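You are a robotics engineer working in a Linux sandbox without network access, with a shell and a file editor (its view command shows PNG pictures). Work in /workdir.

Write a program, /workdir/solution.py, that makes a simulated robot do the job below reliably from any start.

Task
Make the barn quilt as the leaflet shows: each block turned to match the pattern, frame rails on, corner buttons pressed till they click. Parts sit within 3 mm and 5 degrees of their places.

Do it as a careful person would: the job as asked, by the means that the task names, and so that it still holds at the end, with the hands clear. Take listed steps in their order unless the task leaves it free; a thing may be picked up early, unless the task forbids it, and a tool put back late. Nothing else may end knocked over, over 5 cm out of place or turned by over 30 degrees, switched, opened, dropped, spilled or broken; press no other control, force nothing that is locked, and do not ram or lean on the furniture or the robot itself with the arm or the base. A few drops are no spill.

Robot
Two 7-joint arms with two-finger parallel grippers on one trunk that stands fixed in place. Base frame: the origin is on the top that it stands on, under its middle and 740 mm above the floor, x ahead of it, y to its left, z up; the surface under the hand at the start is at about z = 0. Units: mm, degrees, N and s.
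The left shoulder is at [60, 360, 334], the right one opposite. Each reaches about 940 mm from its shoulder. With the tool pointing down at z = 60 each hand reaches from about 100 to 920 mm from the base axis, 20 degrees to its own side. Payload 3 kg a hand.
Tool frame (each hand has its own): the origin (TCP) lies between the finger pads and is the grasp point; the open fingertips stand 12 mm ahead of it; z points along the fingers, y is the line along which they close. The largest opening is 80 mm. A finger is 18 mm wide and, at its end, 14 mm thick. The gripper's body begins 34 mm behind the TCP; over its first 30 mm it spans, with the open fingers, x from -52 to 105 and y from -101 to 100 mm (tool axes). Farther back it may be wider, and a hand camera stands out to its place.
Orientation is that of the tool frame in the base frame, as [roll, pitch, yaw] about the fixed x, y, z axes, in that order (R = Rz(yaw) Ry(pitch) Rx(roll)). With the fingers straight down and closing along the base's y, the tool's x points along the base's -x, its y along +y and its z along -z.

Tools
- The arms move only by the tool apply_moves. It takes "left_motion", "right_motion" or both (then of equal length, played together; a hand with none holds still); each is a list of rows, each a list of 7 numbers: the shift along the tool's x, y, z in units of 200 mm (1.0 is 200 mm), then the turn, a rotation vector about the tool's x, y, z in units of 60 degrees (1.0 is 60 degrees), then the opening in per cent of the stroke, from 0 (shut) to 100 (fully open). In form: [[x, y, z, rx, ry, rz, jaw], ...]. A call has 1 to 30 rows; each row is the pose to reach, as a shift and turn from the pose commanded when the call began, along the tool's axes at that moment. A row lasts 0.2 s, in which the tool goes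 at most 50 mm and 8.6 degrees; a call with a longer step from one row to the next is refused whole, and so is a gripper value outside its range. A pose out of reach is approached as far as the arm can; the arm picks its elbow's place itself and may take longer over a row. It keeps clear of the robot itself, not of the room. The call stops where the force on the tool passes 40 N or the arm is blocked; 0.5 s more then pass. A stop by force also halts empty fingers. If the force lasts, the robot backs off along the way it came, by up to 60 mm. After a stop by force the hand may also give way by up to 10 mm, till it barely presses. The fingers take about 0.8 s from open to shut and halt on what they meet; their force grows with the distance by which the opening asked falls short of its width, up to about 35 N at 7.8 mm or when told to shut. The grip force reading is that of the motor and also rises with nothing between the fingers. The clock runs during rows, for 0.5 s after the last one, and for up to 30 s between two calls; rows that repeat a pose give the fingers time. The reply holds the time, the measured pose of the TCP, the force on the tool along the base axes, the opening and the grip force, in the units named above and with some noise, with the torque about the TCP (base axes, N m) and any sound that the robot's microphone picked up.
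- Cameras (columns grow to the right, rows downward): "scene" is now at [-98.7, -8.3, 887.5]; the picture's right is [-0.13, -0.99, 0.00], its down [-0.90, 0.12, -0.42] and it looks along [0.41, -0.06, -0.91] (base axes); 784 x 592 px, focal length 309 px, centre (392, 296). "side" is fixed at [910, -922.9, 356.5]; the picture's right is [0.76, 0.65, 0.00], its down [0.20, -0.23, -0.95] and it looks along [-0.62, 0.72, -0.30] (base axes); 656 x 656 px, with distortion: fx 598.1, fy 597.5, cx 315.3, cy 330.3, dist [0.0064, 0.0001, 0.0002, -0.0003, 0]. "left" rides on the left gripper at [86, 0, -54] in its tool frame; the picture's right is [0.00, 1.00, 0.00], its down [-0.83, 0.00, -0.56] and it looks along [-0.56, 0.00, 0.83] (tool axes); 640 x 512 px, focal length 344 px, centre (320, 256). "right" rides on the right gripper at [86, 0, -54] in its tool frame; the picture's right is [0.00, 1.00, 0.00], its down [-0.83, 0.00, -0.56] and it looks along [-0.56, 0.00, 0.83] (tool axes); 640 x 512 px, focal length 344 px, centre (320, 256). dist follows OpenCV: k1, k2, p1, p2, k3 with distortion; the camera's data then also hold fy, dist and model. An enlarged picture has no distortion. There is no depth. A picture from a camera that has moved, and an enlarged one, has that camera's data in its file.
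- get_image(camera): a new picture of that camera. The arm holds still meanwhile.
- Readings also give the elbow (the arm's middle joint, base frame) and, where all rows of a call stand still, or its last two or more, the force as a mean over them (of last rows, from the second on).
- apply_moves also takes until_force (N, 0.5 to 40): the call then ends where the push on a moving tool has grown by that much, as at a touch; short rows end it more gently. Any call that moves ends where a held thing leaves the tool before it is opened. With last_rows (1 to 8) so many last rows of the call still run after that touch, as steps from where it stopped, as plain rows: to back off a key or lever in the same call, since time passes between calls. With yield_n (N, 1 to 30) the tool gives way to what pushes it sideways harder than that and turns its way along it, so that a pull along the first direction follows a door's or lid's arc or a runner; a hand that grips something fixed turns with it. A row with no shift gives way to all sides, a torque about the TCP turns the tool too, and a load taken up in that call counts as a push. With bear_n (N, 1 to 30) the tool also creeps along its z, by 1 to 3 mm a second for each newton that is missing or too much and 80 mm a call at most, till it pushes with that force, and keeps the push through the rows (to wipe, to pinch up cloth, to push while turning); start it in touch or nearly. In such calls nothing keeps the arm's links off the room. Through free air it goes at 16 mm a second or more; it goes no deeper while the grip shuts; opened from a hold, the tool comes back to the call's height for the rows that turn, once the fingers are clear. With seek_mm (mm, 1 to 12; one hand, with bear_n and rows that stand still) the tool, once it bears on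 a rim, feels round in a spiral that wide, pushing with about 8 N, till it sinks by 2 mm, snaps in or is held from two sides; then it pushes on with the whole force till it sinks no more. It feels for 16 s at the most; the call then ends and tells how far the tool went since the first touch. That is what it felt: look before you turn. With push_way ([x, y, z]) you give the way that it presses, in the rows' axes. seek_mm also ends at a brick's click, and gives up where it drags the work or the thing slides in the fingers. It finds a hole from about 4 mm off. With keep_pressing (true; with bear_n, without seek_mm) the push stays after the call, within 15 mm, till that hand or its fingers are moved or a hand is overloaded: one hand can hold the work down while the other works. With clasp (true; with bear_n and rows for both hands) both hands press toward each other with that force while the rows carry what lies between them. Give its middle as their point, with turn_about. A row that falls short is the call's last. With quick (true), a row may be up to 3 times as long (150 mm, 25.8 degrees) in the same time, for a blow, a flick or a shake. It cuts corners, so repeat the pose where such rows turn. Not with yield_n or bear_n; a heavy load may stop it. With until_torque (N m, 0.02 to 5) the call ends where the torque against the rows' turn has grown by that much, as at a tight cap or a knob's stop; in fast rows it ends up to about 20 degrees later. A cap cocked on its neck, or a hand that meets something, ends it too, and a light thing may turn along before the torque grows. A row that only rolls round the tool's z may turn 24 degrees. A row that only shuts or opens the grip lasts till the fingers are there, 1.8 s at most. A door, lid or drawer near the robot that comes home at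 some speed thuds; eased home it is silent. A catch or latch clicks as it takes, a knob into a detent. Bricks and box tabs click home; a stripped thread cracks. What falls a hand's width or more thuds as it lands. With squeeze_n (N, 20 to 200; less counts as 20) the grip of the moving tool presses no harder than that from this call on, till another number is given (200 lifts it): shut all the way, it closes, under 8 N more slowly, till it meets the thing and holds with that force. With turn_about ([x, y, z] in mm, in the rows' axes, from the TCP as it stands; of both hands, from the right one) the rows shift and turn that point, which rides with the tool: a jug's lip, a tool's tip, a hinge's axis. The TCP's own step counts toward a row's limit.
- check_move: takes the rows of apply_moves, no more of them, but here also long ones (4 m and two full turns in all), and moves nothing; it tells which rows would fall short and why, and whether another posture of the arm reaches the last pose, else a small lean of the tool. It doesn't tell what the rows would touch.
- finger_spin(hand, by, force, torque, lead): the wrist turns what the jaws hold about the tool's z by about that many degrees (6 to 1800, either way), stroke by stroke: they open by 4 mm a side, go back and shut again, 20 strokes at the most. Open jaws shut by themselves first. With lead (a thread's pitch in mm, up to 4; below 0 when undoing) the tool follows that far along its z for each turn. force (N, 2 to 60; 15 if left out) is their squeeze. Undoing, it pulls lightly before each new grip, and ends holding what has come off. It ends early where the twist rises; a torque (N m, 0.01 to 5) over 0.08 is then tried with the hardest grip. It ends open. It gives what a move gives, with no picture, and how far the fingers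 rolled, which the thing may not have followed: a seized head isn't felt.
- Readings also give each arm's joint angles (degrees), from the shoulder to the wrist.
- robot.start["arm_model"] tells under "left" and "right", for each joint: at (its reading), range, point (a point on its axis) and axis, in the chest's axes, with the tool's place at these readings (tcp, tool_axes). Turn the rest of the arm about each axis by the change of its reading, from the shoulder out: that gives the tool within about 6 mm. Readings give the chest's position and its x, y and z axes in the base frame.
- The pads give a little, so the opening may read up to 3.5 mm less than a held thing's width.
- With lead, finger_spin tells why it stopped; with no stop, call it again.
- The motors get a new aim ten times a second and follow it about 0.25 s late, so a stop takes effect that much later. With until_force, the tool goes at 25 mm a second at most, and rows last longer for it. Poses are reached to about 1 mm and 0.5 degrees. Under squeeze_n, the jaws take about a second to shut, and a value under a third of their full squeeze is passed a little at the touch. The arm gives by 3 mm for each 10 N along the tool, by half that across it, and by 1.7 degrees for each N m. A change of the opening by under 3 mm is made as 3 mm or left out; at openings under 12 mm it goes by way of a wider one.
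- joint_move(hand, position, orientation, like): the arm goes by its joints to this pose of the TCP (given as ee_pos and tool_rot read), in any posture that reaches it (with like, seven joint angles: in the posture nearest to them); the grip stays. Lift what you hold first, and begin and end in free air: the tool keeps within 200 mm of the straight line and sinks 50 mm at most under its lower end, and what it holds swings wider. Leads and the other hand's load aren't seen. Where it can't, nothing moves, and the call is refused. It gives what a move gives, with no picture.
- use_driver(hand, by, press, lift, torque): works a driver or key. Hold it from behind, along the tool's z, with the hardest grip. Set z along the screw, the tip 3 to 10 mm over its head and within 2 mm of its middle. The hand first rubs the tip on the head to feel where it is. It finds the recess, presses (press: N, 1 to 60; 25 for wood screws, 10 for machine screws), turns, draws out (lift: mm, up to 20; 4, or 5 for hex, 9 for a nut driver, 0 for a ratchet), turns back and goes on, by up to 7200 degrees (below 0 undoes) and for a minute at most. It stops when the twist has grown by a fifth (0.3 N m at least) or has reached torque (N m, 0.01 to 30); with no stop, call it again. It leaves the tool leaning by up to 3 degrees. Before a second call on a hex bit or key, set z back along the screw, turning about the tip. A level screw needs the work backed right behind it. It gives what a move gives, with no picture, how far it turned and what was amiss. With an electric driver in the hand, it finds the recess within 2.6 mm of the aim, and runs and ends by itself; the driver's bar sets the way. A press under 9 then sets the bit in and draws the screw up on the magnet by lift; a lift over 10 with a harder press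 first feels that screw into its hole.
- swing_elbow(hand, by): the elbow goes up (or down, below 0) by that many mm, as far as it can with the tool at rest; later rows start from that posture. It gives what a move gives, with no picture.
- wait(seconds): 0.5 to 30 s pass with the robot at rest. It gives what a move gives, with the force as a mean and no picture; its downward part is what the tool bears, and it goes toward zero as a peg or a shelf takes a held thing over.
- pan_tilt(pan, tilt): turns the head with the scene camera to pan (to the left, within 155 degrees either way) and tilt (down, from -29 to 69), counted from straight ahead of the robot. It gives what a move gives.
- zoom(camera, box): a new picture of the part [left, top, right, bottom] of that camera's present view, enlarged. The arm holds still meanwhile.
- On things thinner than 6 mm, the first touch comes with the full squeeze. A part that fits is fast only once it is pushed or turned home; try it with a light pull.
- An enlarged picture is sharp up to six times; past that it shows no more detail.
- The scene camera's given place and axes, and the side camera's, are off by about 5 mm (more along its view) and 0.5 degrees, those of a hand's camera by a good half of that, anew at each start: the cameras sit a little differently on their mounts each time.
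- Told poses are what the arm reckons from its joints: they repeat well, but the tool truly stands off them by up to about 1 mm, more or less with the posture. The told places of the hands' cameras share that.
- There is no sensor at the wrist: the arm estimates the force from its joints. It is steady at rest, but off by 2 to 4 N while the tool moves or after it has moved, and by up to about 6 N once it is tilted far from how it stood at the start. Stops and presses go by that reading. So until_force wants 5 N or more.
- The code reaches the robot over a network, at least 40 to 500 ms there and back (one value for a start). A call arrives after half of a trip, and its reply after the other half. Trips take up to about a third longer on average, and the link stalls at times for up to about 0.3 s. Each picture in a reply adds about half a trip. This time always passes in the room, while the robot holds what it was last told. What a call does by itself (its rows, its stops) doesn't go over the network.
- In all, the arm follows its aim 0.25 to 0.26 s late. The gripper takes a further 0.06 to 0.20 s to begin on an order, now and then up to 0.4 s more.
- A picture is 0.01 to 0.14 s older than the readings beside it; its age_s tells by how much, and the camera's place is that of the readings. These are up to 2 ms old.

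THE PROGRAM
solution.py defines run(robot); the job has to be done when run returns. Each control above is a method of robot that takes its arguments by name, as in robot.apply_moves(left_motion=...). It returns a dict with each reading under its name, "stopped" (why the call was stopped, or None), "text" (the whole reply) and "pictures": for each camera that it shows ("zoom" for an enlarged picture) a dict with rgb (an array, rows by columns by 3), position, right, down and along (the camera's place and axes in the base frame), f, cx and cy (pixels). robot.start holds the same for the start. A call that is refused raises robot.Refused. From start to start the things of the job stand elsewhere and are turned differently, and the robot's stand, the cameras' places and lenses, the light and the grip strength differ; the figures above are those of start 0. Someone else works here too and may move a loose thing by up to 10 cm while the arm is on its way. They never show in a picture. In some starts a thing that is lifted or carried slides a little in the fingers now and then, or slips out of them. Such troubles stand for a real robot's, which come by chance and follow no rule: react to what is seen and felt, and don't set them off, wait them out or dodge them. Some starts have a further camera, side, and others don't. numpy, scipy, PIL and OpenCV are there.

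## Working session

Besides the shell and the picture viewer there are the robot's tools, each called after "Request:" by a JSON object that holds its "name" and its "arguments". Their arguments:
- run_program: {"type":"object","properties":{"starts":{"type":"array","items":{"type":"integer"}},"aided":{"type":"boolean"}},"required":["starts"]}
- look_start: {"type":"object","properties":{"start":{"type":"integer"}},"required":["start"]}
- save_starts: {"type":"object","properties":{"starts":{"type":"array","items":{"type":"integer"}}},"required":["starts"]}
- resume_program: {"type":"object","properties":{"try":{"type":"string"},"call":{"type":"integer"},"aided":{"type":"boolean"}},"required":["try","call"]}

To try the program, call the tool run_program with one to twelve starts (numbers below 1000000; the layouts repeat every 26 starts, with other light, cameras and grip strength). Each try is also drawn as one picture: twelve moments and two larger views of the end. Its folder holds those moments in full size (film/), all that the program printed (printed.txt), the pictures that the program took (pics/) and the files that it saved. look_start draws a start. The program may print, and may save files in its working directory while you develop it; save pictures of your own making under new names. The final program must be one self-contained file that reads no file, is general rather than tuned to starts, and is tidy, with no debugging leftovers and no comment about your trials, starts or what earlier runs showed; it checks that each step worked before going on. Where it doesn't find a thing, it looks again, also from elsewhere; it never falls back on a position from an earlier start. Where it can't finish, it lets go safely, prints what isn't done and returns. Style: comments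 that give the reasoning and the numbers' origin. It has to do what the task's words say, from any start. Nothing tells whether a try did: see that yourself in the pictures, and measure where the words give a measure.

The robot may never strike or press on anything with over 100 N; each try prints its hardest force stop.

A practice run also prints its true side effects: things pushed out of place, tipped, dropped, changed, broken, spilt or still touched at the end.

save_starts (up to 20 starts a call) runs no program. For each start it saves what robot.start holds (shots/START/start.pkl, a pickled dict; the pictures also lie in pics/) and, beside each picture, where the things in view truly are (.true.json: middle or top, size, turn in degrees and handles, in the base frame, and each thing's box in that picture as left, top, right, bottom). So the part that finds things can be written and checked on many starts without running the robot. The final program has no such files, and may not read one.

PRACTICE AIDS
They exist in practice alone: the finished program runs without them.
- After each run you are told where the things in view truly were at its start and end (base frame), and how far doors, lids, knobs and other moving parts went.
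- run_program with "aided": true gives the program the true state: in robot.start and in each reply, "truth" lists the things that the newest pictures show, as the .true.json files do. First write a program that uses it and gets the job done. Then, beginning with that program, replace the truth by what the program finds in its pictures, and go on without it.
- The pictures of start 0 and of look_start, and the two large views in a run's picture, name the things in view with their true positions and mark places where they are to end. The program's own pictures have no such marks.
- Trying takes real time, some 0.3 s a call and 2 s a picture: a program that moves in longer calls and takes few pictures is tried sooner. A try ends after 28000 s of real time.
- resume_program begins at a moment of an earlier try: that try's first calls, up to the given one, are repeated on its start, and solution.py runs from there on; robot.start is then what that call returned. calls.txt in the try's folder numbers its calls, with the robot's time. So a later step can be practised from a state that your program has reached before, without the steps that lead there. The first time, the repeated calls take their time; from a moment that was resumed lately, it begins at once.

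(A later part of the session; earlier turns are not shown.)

```bash
cd /workdir && python - <<'E'
exec(open('/workdir/dev/sub.py').read())
sub('i_job.py','''                rig.move(hand, [shift(z=max(end[2, 3] - rig.tool(hand)[2, 3], 0.5)) @ rig.tool(hand)])
''','''                rig.move(hand, [shift(z=release_lift(self.map.ground(), rig.tool(hand), self.holding.width)) @ rig.tool(hand)])
''')
E
TROUBLE=1 timeout 570 bash dev/par.sh 1 10 11 6 23 24 16 22
```

```text
10 OK t=750 cpu=56 e=1.8  ['fell red triangle block 50->0', 'fell frame rail 50->0', 'fell frame rail 51->31', 'CRASH t=522'] Rr, Rr, SLIDE, #12 right hand was stopped: held thing, Rf 
11 OK t=803 cpu=50 e=2.0  ['fell red triangle block 50->32', 'fell red triangle block 33->24', 'fell red triangle block 50->0'] Rr, Rr, SLIDE, #9 right hand was stopped: held thing, Rr, #13 right hand was stopped: held thing, #14 red triangle block does not sit in, Rr, #16 right hand was stopped: held thing, Rf 
1 OK t=1197 cpu=125 e=2.0  ['fell blue striped block 37->0', 'fell blue striped block 50->0', 'fell blue striped block 31->0', 'short'] #3 right hand was stopped: held thing, Rb, Lb, Lb, #10 no blue striped block can be reach, Rb, Rb, Rb, Rb, #15 right hand was stopped: held thing, #15 right hand fell short of its aim, Rb, Rb, R
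6 FAIL11 t=598 cpu=41 e=0.4  ['fell corner button 50->0', 'fell blue striped block 50->24', 'fell frame rail 24->24', 'CRASH t=520'] #1 right hand was stopped: held thing, SLIDE, #4 right hand was stopped: held thing, Rb, #8 right hand was stopped: held thing, #17 frame rail does not sit in its pla, #18 right hand was stopped: f
23 OK t=799 cpu=58 e=1.2  ['short', 'fell red triangle block 48->0', 'fell red triangle block 50->0', 'fell corner button 61->32'] SLIDE, #4 right hand fell short of its aim, Rb, Rb, #12 right hand was stopped: held thing, Rc 
24 FAIL9 t=528 cpu=49 e=0.8  ['fell red triangle block 50->32', 'fell frame rail 50->32', 'CRASH t=507', 'fell frame rail 30->32'] Rr, Rr, SLIDE, #11 right hand was stopped: held thing, Rr, #15 right hand was stopped: held thing, #16 fingers don't hold what they shoul, #16 left hand was stopped: force, #16 not done: 4 x frame ra
16 OK t=816 cpu=55 e=1.9  ['fell blue striped block 50->12', 'fell blue striped block 42->24', 'fell blue striped block 50->24', 'seek'] #2 right hand was stopped: held thing, Rb, #6 right hand was stopped: held thing, #7 blue striped block does not sit in, Rb, #9 right hand was stopped: held thing, Rb, Rb, #23 corner button doe
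22 OK t=846 cpu=56 e=1.6  ['fell red triangle block 50->0', 'fell red triangle block 50->32', 'fell red triangle block 50->0', 'fell frame rail 26->24'] Rr, Rr, SLIDE, #11 right hand was stopped: held thing, Rr, #14 right hand was stopped: held thing, Rf, #21 frame rail does not sit in its pla, Rf 
```

```bash
cd /workdir && for i in 6 24; do echo "== $i"; grep -v "^held counts\|^press\|^share" dev/sim/$i.txt | tail -42 | cut -c1-170 | awk '!/STEP/ || 1' | uniq | head -40; done; echo == 10;  grep -v "^held counts\|^press\|^share" dev/sim/10.txt | sed -n '/STEP 12/,/STEP 17/p' | cut -c1-170; cat dev/t_s.py
```

```text
== 6
508 s: the frame rail does not sit in its place
socket 0.989019094175523 0.9999998 9.943461447948808
stray frame rail (array([ 260.44, -196.28,    8.23]), np.float64(9.943461447948808), np.float64(-88.18441620070445))
STEP 18
520 s: the right hand was stopped: force
STEP 19
524 s: the right hand was stopped: force
STEP 20
528 s: the right hand was stopped: force
STEP 21
532 s: the right hand was stopped: force
STEP 22
536 s: the right hand was stopped: force
STEP 23
540 s: the right hand was stopped: force
STEP 24
544 s: the right hand was stopped: force
STEP 25
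547 s: the right hand was stopped: force
STEP 26
551 s: the right hand was stopped: force
STEP 27
555 s: the right hand was stopped: force
STEP 28
559 s: the right hand was stopped: force
STEP 29
563 s: the right hand was stopped: force
STEP 30
567 s: the right hand was stopped: force
STEP 31
571 s: the right hand was stopped: force
STEP 32
575 s: the right hand was stopped: force
STEP 33
578 s: the right hand was stopped: force
STEP 34
582 s: the right hand was stopped: force
STEP 35
586 s: the right hand was stopped: force
STEP 36
== 24
STEP 13
miss [ 0.43  0.52 14.84] grasp [ 0.01 -0.24 20.6 ] (np.float64(0.9959731543624161), array([ 317.94, -151.26,    0.06]), np.float64(-22.95909495540347))
miss [0.05 0.08 0.04] grasp [ 0.08 -0.31 20.66] (np.float64(0.9877216916780355), array([ 317.97, -151.26,    0.05]), np.float64(-22.93909511471917))
down 32.24241206211056 25.386675878743596 [0, 0, 0]
miss [2.17 0.9  0.74] grasp [ 0.09  1.82 21.25] (np.float64(0.9929478138222849), array([ 317.97, -151.26,    0.04]), np.float64(-22.943650044726873))
miss [0.21 0.21 0.15] grasp [ 0.18  1.84 21.22] (np.float64(0.9971671388101983), array([ 317.95, -151.26,    0.07]), np.float64(-22.950722517147224))
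down 24.775941433854136 24.781954828214406 [0, 0, 0]
412 s: a red triangle block is in place
STEP 14
miss [ 0.15  0.21 15.43] grasp [ 0.17  0.13 23.61] (np.float64(0.8916256157635468), array([ 317.85, -150.85,   -0.4 ]), np.float64(-22.874886103142707))
miss [0.14 0.04 0.14] grasp [ 0.24  0.15 23.56] (np.float64(0.9566395663956639), array([ 317.89, -150.89,   -0.44]), np.float64(-22.894341441305077))
down 24.834978178622347 24.782241807482173 [0, 0, 0]
446 s: a red triangle block is in place
STEP 15
467 s: the right hand was stopped: the held thing left the tool
socket 0.44455460879903436 0.95991504 66.76822915227697
stray frame rail (array([ 291.76, -199.41,   17.11]), np.float64(66.76822915227697), np.float64(74.00448043994416))
STEP 16
507 s: the fingers don't hold what they should
509 s: the left hand was stopped: force
510 s: the left hand was stopped: force
511 s: the left hand was stopped: force
512 s: the left hand was stopped: force
513 s: the left hand was stopped: force
514 s: the left hand was stopped: force
515 s: the left hand was stopped: force
516 s: the left hand was stopped: force
517 s: the left hand was stopped: force
518 s: the left hand was stopped: force
519 s: the left hand was stopped: force
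520 s: the left hand was stopped: force
521 s: the left hand was stopped: force
522 s: the left hand was stopped: force
523 s: the left hand was stopped: force
524 s: the left hand was stopped: force
525 s: the left hand was stopped: force
526 s: the left hand was stopped: force
527 s: the left hand was stopped: force
528 s: the left hand was stopped: force
528 s: not done: 4 x frame rail, 4 x corner button
== 10
STEP 12
356 s: the right hand was stopped: the held thing left the tool
stray red triangle block (array([372.91,  48.69,   0.07]), np.float64(0.2315528757317879), np.float64(-140.3805581641164))
STEP 13
miss [ 0.78  0.59 14.82] grasp [ 0.09 -0.44 22.6 ] (np.float64(0.9499105545617174), array([ 300.15, -141.09,   -0.17]), np.float64(22.98829918059463))
miss [0.06 0.04 0.04] grasp [ 0.04 -0.45 22.65] (np.float64(0.9475728155339805), array([ 300.17, -141.16,   -0.17]), np.float64(22.96255231419681))
down 25.153103068619643 25.197616375436937 [0, 0, 0]
399 s: a red triangle block is in place
STEP 14
miss [ 0.19  0.63 15.19] grasp [16.28  0.49 23.3 ] (np.float64(0.9484978540772532), array([ 300.19, -140.99,   -0.08]), np.float64(22.990513811505263))
miss [0.71 0.33 0.86] grasp [16.89  0.47 24.08] (np.float64(0.9404958677685951), array([ 300.2 , -141.01,   -0.11]), np.float64(23.013632337946166))
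down 24.732677108890194 24.7404330475283 [0, 0, 0]
428 s: a frame rail is in place
STEP 15
442 s: the right hand was stopped: the held thing left the tool
socket 0.9996455835027609 1.0 2.306261892679582
stray frame rail (array([ 245.21, -569.54,    0.72]), np.float64(2.306261892679582), np.float64(-18.861050180676827))
STEP 16
miss [ 0.67  0.9  15.28] grasp [ 0.56  0.47 22.69] (np.float64(0.9209302325581395), array([ 299.9 , -141.08,   -0.45]), np.float64(22.943684617942182))
miss [0.11 0.03 0.2 ] grasp [ 0.56  0.46 22.76] (np.float64(0.9411764705882353), array([ 299.94, -141.1 ,   -0.45]), np.float64(22.93918155616422))
down 24.742754426173704 24.692784100581566 [0, 0, 0]
488 s: a frame rail is in place
STEP 17
exec(open('/workdir/dev/sim.py').read().split("if __name__")[0])
np.set_printoptions(suppress=True,precision=1,linewidth=200)
ims=[]
for x in sys.argv[1:]:
    i,n=x.split(':');job,a=snap(i,n)
    try: _step(job,*a)
    except Setback as e:
        print(i,n,e);p=job.holding
        if p: print(step_of(p.grasp)*[1,1,1,57,57,57],tool_at(p.hand,job.rig.posture(p.hand))[:3,3],np.int32(job.rig.posture(p.hand)))
    ims.append(job.rig.robot.last)
cv2.imwrite('/tmp/o.png',np.hstack([cv2.resize(m,(480,384)) for m in ims if m is not None])[:,:,::-1])
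```

```bash
cd /workdir && cat > dev/t_stray.py <<'E'
exec(open('/workdir/dev/sim.py').read().split("if __name__")[0])
np.set_printoptions(suppress=True,precision=1,linewidth=200,legacy='1.25')
ims=[];_fs=find_stray;CASES=[]
for x in sys.argv[1:]:
    i,n=x.split(':');job,a=snap(i,n);f=job.rig.robot
    def find_stray(views,kind,*r):
        true=min((p for p in f.parts if p.kind is kind),key=lambda p:gap(p.T,job.in_doubt.T));CASES.append(copy.deepcopy((views,kind,r,true.T)));new=[v.labels>=NEW for v in views];T=_fs(views,kind,*r);print('true',true.T[:3,3],yaw_of(true.T),'found',T is not None and (T[:3,3],yaw_of(T),lean_of(T)))
        for v,m in zip(views,new):
            im=canvas(v);im[m]=im[m]*.6+[100,0,100];draw(im,v,true.corners(),(255,255,0));T is not None and draw(im,v,apply(T,kind.corners),(0,255,255));ims.append(im)
        return T
    with contextlib.redirect_stdout(io.StringIO()):
        try: _step(job,*a)
        except Setback as e: pass
    job.recover()
sheet(ims,3,'/tmp/o.png',.75)
E
python dev/t_stray.py 6:17 24:15
```

```text
socket 0.44503132167112286 0.83129823 66.60148162892371
true [ 258.8 -195.5   24. ] 91.96140518460089 found (array([ 267.3, -199.3,   17.1]), -88.22012469026154, 66.60148162892371)
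stray frame rail (array([ 267.3, -199.3,   17.1]), 66.60148162892371, -88.22012469026154)
socket 0.452557150680861 0.99114335 66.23579063453596
true [ 302.5 -195.3   32. ] 73.8109824350469 found (array([ 293.9, -191.9,   16.2]), -106.01674321291402, 66.23579063453596)
stray frame rail (array([ 293.9, -191.9,   16.2]), 66.23579063453596, -106.01674321291402)
```

View /tmp/o.png

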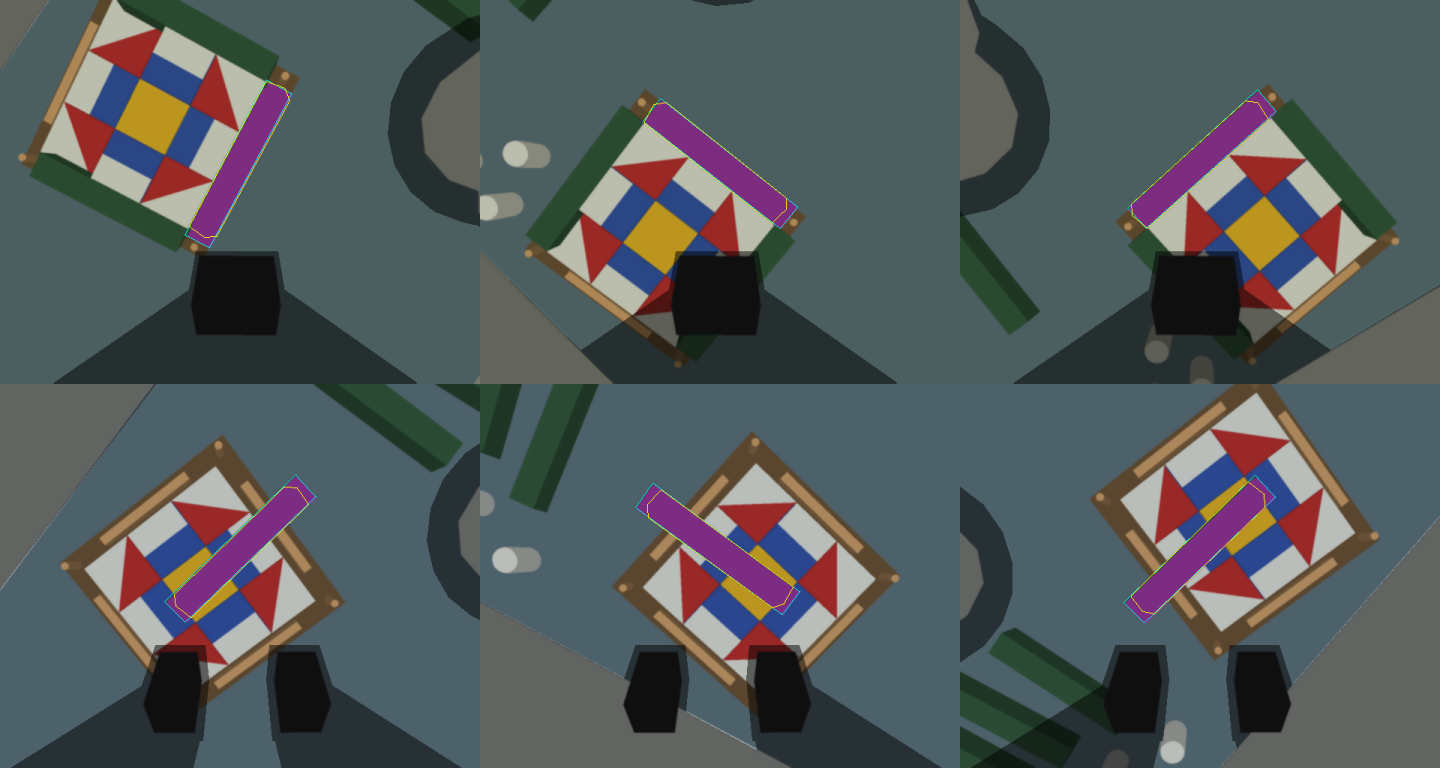

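```bash
cd /workdir && python - <<'E'
exec(open('/workdir/dev/sub.py').read())
sub('b_kit.py','''        """Points about 8 mm apart on all faces, and outward normals as long as their share of area."""
        half, points, normals = np.r_[self.half, self.height / 2], [], []
        spread = [(2 * np.arange(count) + 1) / count - 1 for count in np.maximum(half // 4, 4).astype(int)]
''','''        """Points up to 10 mm apart on all faces, to within 1 mm of the edges, and outward normals
        as long as a quarter of their share of area."""
        half, points, normals = np.r_[self.half, self.height / 2], [], []
        spread = [np.linspace(1 / h - 1, 1 - 1 / h, 2 * max(int(h // 10) + 1, 2)) for h in half]
''')
s=open('/workdir/src/d_vision.py').read()
a=s.index('def find_stray(');b=s.index('def right_way_up')
s=s[:a]+'''def find_stray(views, kind, area, ground):
    """The pose of a part that may lie any way on the ground, from views marked by with_news; or
    None.  A crowd of poses is bred to cover the new pixels, and the best is fitted to the edges."""
    nodes, inside = grid_over(area, 5.0)
    nodes = (nodes[inside][:, None] + lattice([0], [0], (8, 18, 28, 38, 48))).reshape(-1, 3)
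    labels = np.array([view.labels_at(nodes) for view in views])
    support = (labels >= NEW).sum(0) - 2 * (labels == TABLE).sum(0) - 9 * (ground.over(nodes) < 0)
    if support.max() < 1:
        return None
    colours, rows = kind.colours_at(kind.skin), np.arange(len(kind.skin))
    table = np.full((len(rows), 2 * NEW), -1.0)
    table[:, UNSEEN], table[rows, colours], table[rows, colours + NEW] = 0, 0.2, 1
    middle = shift(z=kind.height / 2)

    def worth(poses):
        """About 1 for a part whose top shows as it should; less if it floats or is sunk in something."""
        points, normals = apply(poses, kind.skin), kind.normals @ np.swapaxes(poses[:, :3, :3], 1, 2)
        total = np.zeros(len(poses))
        for view in views:
            sight = view.T[:3, 3] - points
            distance = np.linalg.norm(sight, axis=2, keepdims=True)
            shown = np.maximum((normals * sight / distance ** 3).sum(2), 0) * STRAY_SIGHT ** 2
            shown *= (ground.over(points + 5 * sight / distance) > 0) & (ground.over(points + 15 * sight / distance) > 0)
            total += (shown * table[rows, view.labels_at(points)]).sum(1)
        height = ground.over(apply(poses @ middle, 0.85 * apply(inverse(middle), kind.skin)))
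        return total / len(views) / kind.half.prod() - np.clip(-height, 0, 4).mean(1) / 2 - np.maximum(height.min(1) - 4, 0) / 30

    count = 2400
    crowd = turn(2, RANDOM.uniform(0, 360, count)) @ turn(1, RANDOM.choice((0, 0, 15, 30, 90, 90, 180), count))
    crowd = crowd @ turn(2, 90 * RANDOM.integers(4, size=count))
    crowd[:, :3, 3] = RANDOM.choice(nodes[support == support.max()], count)
    crowd = crowd @ inverse(middle)
    levers = np.array([kind.half[1], kind.half[0], kind.half[0]])
    for size in np.geomspace(8, 0.7, 16):      # mm; the turns move the ends by as much
        best = crowd[np.argsort(-worth(crowd))[:int(12 * size)]]
        steps = np.tile(np.eye(4), (700, 1, 1))
        steps[:, :3, 3] = RANDOM.normal(0, 0.6 * size, (700, 3))
        steps[:, :3, :3] = Rotation.from_rotvec(RANDOM.normal(0, size, (700, 3)) / levers).as_matrix()
        crowd = np.r_[best, RANDOM.choice(best, 700) @ middle @ steps @ inverse(middle)]
    plain = [view.without([]) for view in views]
    for view in plain:
        view.labels %= NEW
    fit = Fit(plain, best[0], kind.pieces, doubt([3, 3, 3], [6, 6, 6]), (5, 3, 1.5))
    bred, fitted = worth(np.array([best[0], fit.T]))
    print("worth", bred, fitted, fit.share)
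    if bred < 0.25 or fit.share < 0.35:
        return None
    return right_way_up(plain, kind, fit.T if fitted > 0.85 * bred else best[0])      # hidden edges mislead a fit


'''+s[b:]
s=s.replace('def with_news(','STRAY_SIGHT = 240.0      # a part that fell is looked at from this far\n\n\ndef with_news(')
open('/workdir/src/d_vision.py','w').write(s)
sub('f_plan.py','''    def headroom(self, T, points):
        """How far the lowest of the points stays above the ground, at each of the poses T."""
        points = apply(T, points)
        i, j = np.moveaxis(self.cells(points), -1, 0)
        return (points[..., 2] - self.heights[i, j]).min(-1)
''','''    def over(self, points):
        i, j = np.moveaxis(self.cells(points), -1, 0)
        return points[..., 2] - self.heights[i, j]

    def headroom(self, T, points):
        """How far the lowest of the points stays above the ground, at each of the poses T."""
        return self.over(apply(T, points)).min(-1)
''')
sub('f_plan.py','''    def viewpoints(self, target, distance):
        """Postures that show a point a little above the middle of the picture, where the fingers
        don't cover it, with the yaw of each; the least awkward come first."""
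        poses = np.array([tool_pose((0, 0, 0), yaw, tilt) for tilt in (10, 30) for yaw in range(0, 360, 20)])''','''    def viewpoints(self, target, distance, tilts=(10, 30)):
        """Postures that show a point a little above the middle of the picture, where the fingers
        don't cover it, with the yaw of each; the least awkward and the first tilt come first."""
        poses = np.array([tool_pose((0, 0, 0), yaw, tilt) for tilt in tilts for yaw in range(0, 360, 20)])''')
sub('f_plan.py','costs += np.repeat([0, 0.5], len(poses) // 2)','costs += np.arange(len(poses)) // 18 / 2\n        costs[apply(poses, EMPTY_HAND)[..., 2].min(1) < FREE_AIR + 15] = np.inf')
sub('i_job.py','''    def views_round(self, hand, point, distance):''','''    def views_round(self, hand, point, distance, tilts):''')
sub('i_job.py','stands = self.motion(hand).viewpoints(point, distance)[:16]','stands = self.motion(hand).viewpoints(point, distance, tilts)[:16]')
sub('i_job.py','board.T[:3, 3] + [0, 0, STUD_TOP], 215)','board.T[:3, 3] + [0, 0, STUD_TOP], 215, (10, 30))')
sub('i_job.py','''            views = self.views_round(hand, point, 250)
            if views:
                T = find_stray([self.map.news(view, kind) for view in views], kind, self.map.area_near(point, 150))
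''','''            views = self.views_round(hand, point, STRAY_SIGHT, (-8, 10, 30))      # slanting views tell heights best
            if views:
                for view in views:
                    self.map.track_board(view)
                T = find_stray([self.map.news(view, kind) for view in views], kind, self.map.area_near(point, 150), self.map.ground())
''')
sub('i_job.py','Part(kind, T, 250 / views[0].focal)','Part(kind, T, STRAY_SIGHT / views[0].focal)')
sub('i_job.py','''                self.rig.move(hand, [shift(z=HOVER) @ starts[k], starts[k]])
                self.map.parts.remove(part)
                self.in_doubt, place.pressed_again = part, True
''','''                self.map.parts.remove(part)
                self.in_doubt, place.pressed_again = part, True
                self.rig.move(hand, [shift(z=HOVER) @ starts[k]])
                if self.rig.feel(hand, starts[k], 8, 4.0):
                    raise Setback("the fingers met something on the way down")
''')
sub('g_rig.py','''            if self.reading["stopped"]:
                raise Setback(f"the {hand} hand was stopped: {self.reading['stopped']}")
            if np.linalg.norm(self.tool(hand)[:3, 3] - poses[-1][:3, 3]) > 6 or angle_between(self.tool(hand), poses[-1]) > 4:
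                self.refused[hand].append(min(poses, key=lambda T: np.linalg.norm((T - self.tool(hand))[:3] * [80, 80, 80, 1])))
                raise Setback(f"the {hand} hand fell short of its aim")
''','''            self.check_slip()
            tool = self.tool(hand)
            if self.reading["stopped"] or np.linalg.norm(tool[:3, 3] - poses[-1][:3, 3]) > 6 or angle_between(tool, poses[-1]) > 4:
                self.refused[hand].append(min(poses, key=lambda T: pose_distance(T, tool)))
                raise Setback(f"the {hand} hand fell short of its aim: {self.reading['stopped'] or 'out of reach'}")

    def check_slip(self):
        if "left the tool" in (self.reading["stopped"] or ""):
            raise Setback("a part has slipped out of the fingers")
''')
sub('g_rig.py','''            if "left the tool" in (self.reading["stopped"] or ""):
                raise Setback(f"the {hand} hand was stopped: {self.reading['stopped']}")
            if self.reading["stopped"]:
                return True''','''            self.check_slip()
            if self.reading["stopped"]:
                return True''')
sub('g_rig.py','''        if self.reading["stopped"] or apart(hand, self.posture(hand), q) > 80:
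''','''        if self.reading["stopped"] or apart(hand, self.posture(hand), q) > 80:
            self.refused[hand].append(self.tool(hand) if self.reading["stopped"] else T)
''')
sub('f_plan.py','''        for T in self.refused:      # poses that the robot could not take, with 10 degrees as 20 mm
            gaps.append(np.linalg.norm((tool - T)[..., :3, :] * [80, 80, 80, 1], axis=(-1, -2))[..., None] - 20)
''','''        gaps += [pose_distance(tool, T)[..., None] - 20 for T in self.refused]
''')
sub('a_base.py','''def levelled(T''','''def pose_distance(A, B):
    """One measure for shift and turn, in which 10 degrees count as 20 mm."""
    return np.linalg.norm((A - B)[..., :3, :] * [80, 80, 80, 1], axis=(-1, -2))


def levelled(T''')
E
python dev/t_stray.py 6:17 24:15 | grep -v "^socket\|^stray"
```

```text
worth 1.0680162234121455 0.9799021798837999 0.7396825396825397
true [ 258.8 -195.5   24. ] 91.96140518460089 found (array([ 267.9, -195.4,   33.9]), 91.7766285226468, 74.116519474259)
worth 1.1598697839522554 1.023353881271407 0.9144542772861357
true [ 302.5 -195.3   32. ] 73.8109824350469 found (array([ 293.8, -192.4,   40.2]), 73.97597233818702, 75.78071225549942)
```

```bash
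cd /workdir && python - <<'E'
exec(open('/workdir/dev/sub.py').read())
sub('b_kit.py','''        """Points up to 10 mm apart on all faces, to within 1 mm of the edges, and outward normals
        as long as a quarter of their share of area."""''','''        """Points about 10 mm apart on all faces, out to the edges, and outward normals as long as
        a quarter of their share of area."""''')
sub('b_kit.py','np.linspace(1 / h - 1, 1 - 1 / h, 2 *','np.linspace(0.6 / h - 1, 1 - 0.6 / h, 2 *')
sub('d_vision.py','''    fit = Fit(plain, best[0], kind.pieces, doubt([3, 3, 3], [6, 6, 6]), (5, 3, 1.5))
    bred, fitted = worth(np.array([best[0], fit.T]))
    print("worth", bred, fitted, fit.share)
    if bred < 0.25 or fit.share < 0.35:
        return None
    return right_way_up(plain, kind, fit.T if fitted > 0.85 * bred else best[0])      # hidden edges mislead a fit
''','''    # A rail is nearly as high as it is wide, so only its edges tell how it is rolled.
    roll = np.degrees(np.arctan2(best[0, 2, 1], best[0, 2, 2]))
    starts = best[0] @ middle @ turn(0, [-roll, 90 - roll, 0] if kind is RAIL else [0]) @ inverse(middle)
    fits = [Fit(plain, T, kind.pieces, doubt([3, 3, 3], [6, 6, 6]), (5, 3, 1.5, 1)) for T in starts]
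    fit = max(fits, key=lambda fit: fit.share + 0.1 * (lean_of(fit.T) < 30))
    bred, fitted = worth(np.array([best[0], fit.T]))
    print("worth", bred, fitted, [(round(fit.share, 2), round(lean_of(fit.T))) for fit in fits])
    if bred < 0.25 or fit.share < 0.35:
        return None
    return right_way_up(plain, kind, fit.T if fitted > 0.75 * bred else best[0])      # hidden edges mislead a fit
''')
E
python dev/t_stray.py 6:17 24:15 | grep -v "^socket\|^stray"
```

```text
worth 1.054225720880659 0.8564070347076823 [(0.98, 3), (0.93, 75), (0.76, 106)]
true [ 258.8 -195.5   24. ] 91.96140518460089 found (array([ 259.6, -195.3,   24.7]), 91.79569857573541, 2.644960549683466)
worth 1.1353385566647773 1.055671788190295 [(1.0, 0), (0.61, 92), (0.91, 76)]
true [ 302.5 -195.3   32. ] 73.8109824350469 found (array([ 302.7, -195.3,   32.3]), -106.03617220857787, 0.20257538411766843)
```

```bash
cd /workdir && cat > dev/x_drop.py <<'E'

# dev harness: in some layouts, parts are let fall on purpose to exercise the recovery
_rng = np.random.default_rng(DROP_SEED); _carry = Handler.carry; _todo = []; _inner = _run
def _run(robot):
    global _rng
    b = [t for t in robot.start['truth'] if t['name'][0] == 'q'][0]['centre']
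    for c, plan in DROPS:
        if np.hypot(b[0] - c[0], b[1] - c[1]) < 1.5: _todo.extend(plan); _rng = np.random.default_rng(DROP_SEED + int(abs(b[0] * b[1])))
    print('DROPS', _todo); _inner(robot)
def _dropping(job, way):
    plan = job.holding; n = 17 - len(job.map.board.open_places())
    if not (_todo and plan.place and n >= _todo[0][0]): return _carry(job, way)
    _, share, tilt = _todo.pop(0); last = min(k for k, T in enumerate(way) if gap(T, way[-1]) < 0.5 and angle_between(T, way[-1]) < 0.5)
    rig, hand = job.rig, plan.hand
    rig.move(hand, way[:max(2, int(share * last)) + 1], stride=20)
    try: rig.move(hand, [shift(*_rng.normal(0, 4, 2), tilt / 3 * (plan.thing.kind is RAIL)) @ rig.tool(hand) @ turn(1, tilt)])
    except Setback: pass
    print('DROP', plan.thing.kind.name, job.held_pose()[:3, 3], tilt)
    rig.jaws(hand, plan.width + 8); rig.jaws(hand, plan.width + 8)
    raise Setback('a part has been dropped for the test')
Handler.carry = _dropping
_fs = find_stray
def find_stray(*a):
    T = _fs(*a); return T
E
cat > dev/mkdrop.py <<'E'
import sys;sys.path.insert(0,'/workdir/dev')
from lay import things
# usage: mkdrop.py seed "layout:n,share,tilt;..." ...
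D=[]
for a in sys.argv[2:]:
    i,p=a.split(':');c=[t for t in things(int(i)) if t['name'][0]=='q'][0]['centre'][:2];D.append((c,[tuple(float(x) for x in s.split(',')) for s in p.split(';')]))
open('/workdir/solution.py','a').write(f'\nDROPS = {D}\nDROP_SEED = {sys.argv[1]}\n'+open('/workdir/dev/x_drop.py').read())
E
timeout 575 bash dev/par.sh 3 17 18 1 5 7 8 10 11 12 13 14 15 16 19 20
```

```text
17 OK t=638 cpu=47 e=0.4  ['short', 'short', 'short'] SLIDE, Rb, #15 right hand fell short of its aim:  
3 OK t=709 cpu=57 e=1.0  ['short', 'short', 'short', 'short'] SLIDE, Rb, #8 board is not where it was, Rr, Rf, #21 right hand fell short of its aim: , #21 not done: 1 x corner button 
18 OK t=628 cpu=36 e=1.0   Rb, Rf 
1 OK t=572 cpu=41 e=0.4    
5 OK t=658 cpu=56 e=0.6 (-29.4, 533, {'room': (-29, [-15, -47, 414])}, ['travel', 'swing', 'joint_move', 'call', 'joint_move'], [-59, -69, 75, -170, 74, 93, 49], [125, -10, 0, -125, 0, 115, 0])  Rf, SLIDE, Rb, #12 right arm can't go planned way 
7 OK t=608 cpu=44 e=0.4   Rb, Rf 
8 OK t=602 cpu=42 e=0.5   SLIDE 
10 OK t=644 cpu=49 e=0.4   Rr, Rr, SLIDE 
11 OK t=666 cpu=38 e=0.6   Rr, Rr, SLIDE, Rf 
12 OK t=723 cpu=54 e=0.5 (-6.6, 399, {'room': (-6, [-5, -68, 293])}, ['place_one', 'take', 'move', 'call', 'apply_moves'], [11, 21, 84, -171, 74, 195, -63], [125, -10, 0, -125, 0, 115, 0]) ['short'] Rc, SLIDE, #7 right hand fell short of its aim: , #12 right arm can't go planned way, Rf 
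13 OK t=723 cpu=48 e=0.5 (-6.0, 408, {'room': (3, [38, -7, 203]), 'loadroom': (-5,)}, ['travel', 'swing', 'joint_move', 'call', 'joint_move'], [81, -5, 5, -166, 90, 155, 83], [125, -10, 0, -125, 0, 115, 0])  Rc, SLIDE, Ry, Rb, Rr 
14 OK t=708 cpu=47 e=0.7  ['fell corner button 4->0'] SLIDE, Rb, Rb, Rc 
16 OK t=606 cpu=40 e=0.6   Rb 
15 OK t=808 cpu=66 e=0.6  ['short'] Ry, Rr, Rr, SLIDE, Rb, Rf, #23 right hand fell short of its aim: , Rc, #24 right arm can't go planned way 
20 OK t=580 cpu=34 e=0.5    
19 OK t=710 cpu=83 e=0.4   SLIDE, #5 there is no way for right arm, Lb, Rr 
```

```bash
cd /workdir; ls; ls src dev runs; wc -l src/*; cat dev/build.sh; cat dev/par.sh
```

```text
dev
pics
runs
shots
solution.py
src
start0
dev:
_all.py
a.png
b.png
base0.py
batchA.txt
batchB.txt
build.sh
calls.py
cam0.pkl
col.py
col2.py
diag.py
dims.py
f.sh
fake.py
kin0.py
lay.py
leaf.py
load.py
m0.png
m1.png
m2.png
m3.png
mast.py
mkdrop.py
mont.py
par.sh
real.py
rooms.pkl
show.py
sim
sim.py
sph0.py
src_v1
state0.pkl
state3.pkl
stops.py
sub.py
t1.py
t2.py
t3.py
t4.py
t5.py
t6.py
t7.py
t8.py
t9.py
t_b.py
t_board.py
t_c.py
t_cm.py
t_det.py
t_held.py
t_jm.py
t_loose.py
t_room.py
t_route.py
t_route2.py
t_s.py
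t_shares.py
t_stray.py
t_survey.py
tab.py
troubles.py
vis0.py
world.py
x_drop.py
x_seek.py
z_debug.py

runs:
003_start3
004_start3
005_start0
006_start3
007_start3
008_start0
008_start1
008_start10
008_start11
008_start12
008_start2
008_start4
008_start5
008_start6
008_start7
008_start8
008_start9
009_start0
009_start4
010_start0
010_start2
010_start4
010_start9
011_start0

src:
a_base.py
b_kit.py
c_arm.py
d_vision.py
e_room.py
f_plan.py
g_rig.py
h_map.py
i_job.py
   122 src/a_base.py
   202 src/b_kit.py
   148 src/c_arm.py
   404 src/d_vision.py
   132 src/e_room.py
   348 src/f_plan.py
   131 src/g_rig.py
   157 src/h_map.py
   614 src/i_job.py
  2258 total
cd /workdir; cat src/[a-z]_*.py > solution.py; [ "$1" = final ] || cat dev/z_debug.py >> solution.py; python -c "import ast;ast.parse(open('solution.py').read())"; wc -l solution.py
cd /workdir; echo "$@" | tr ' ' '\n' | xargs -P2 -I{} python dev/sim.py {} 2>&1 | cut -c1-330
```

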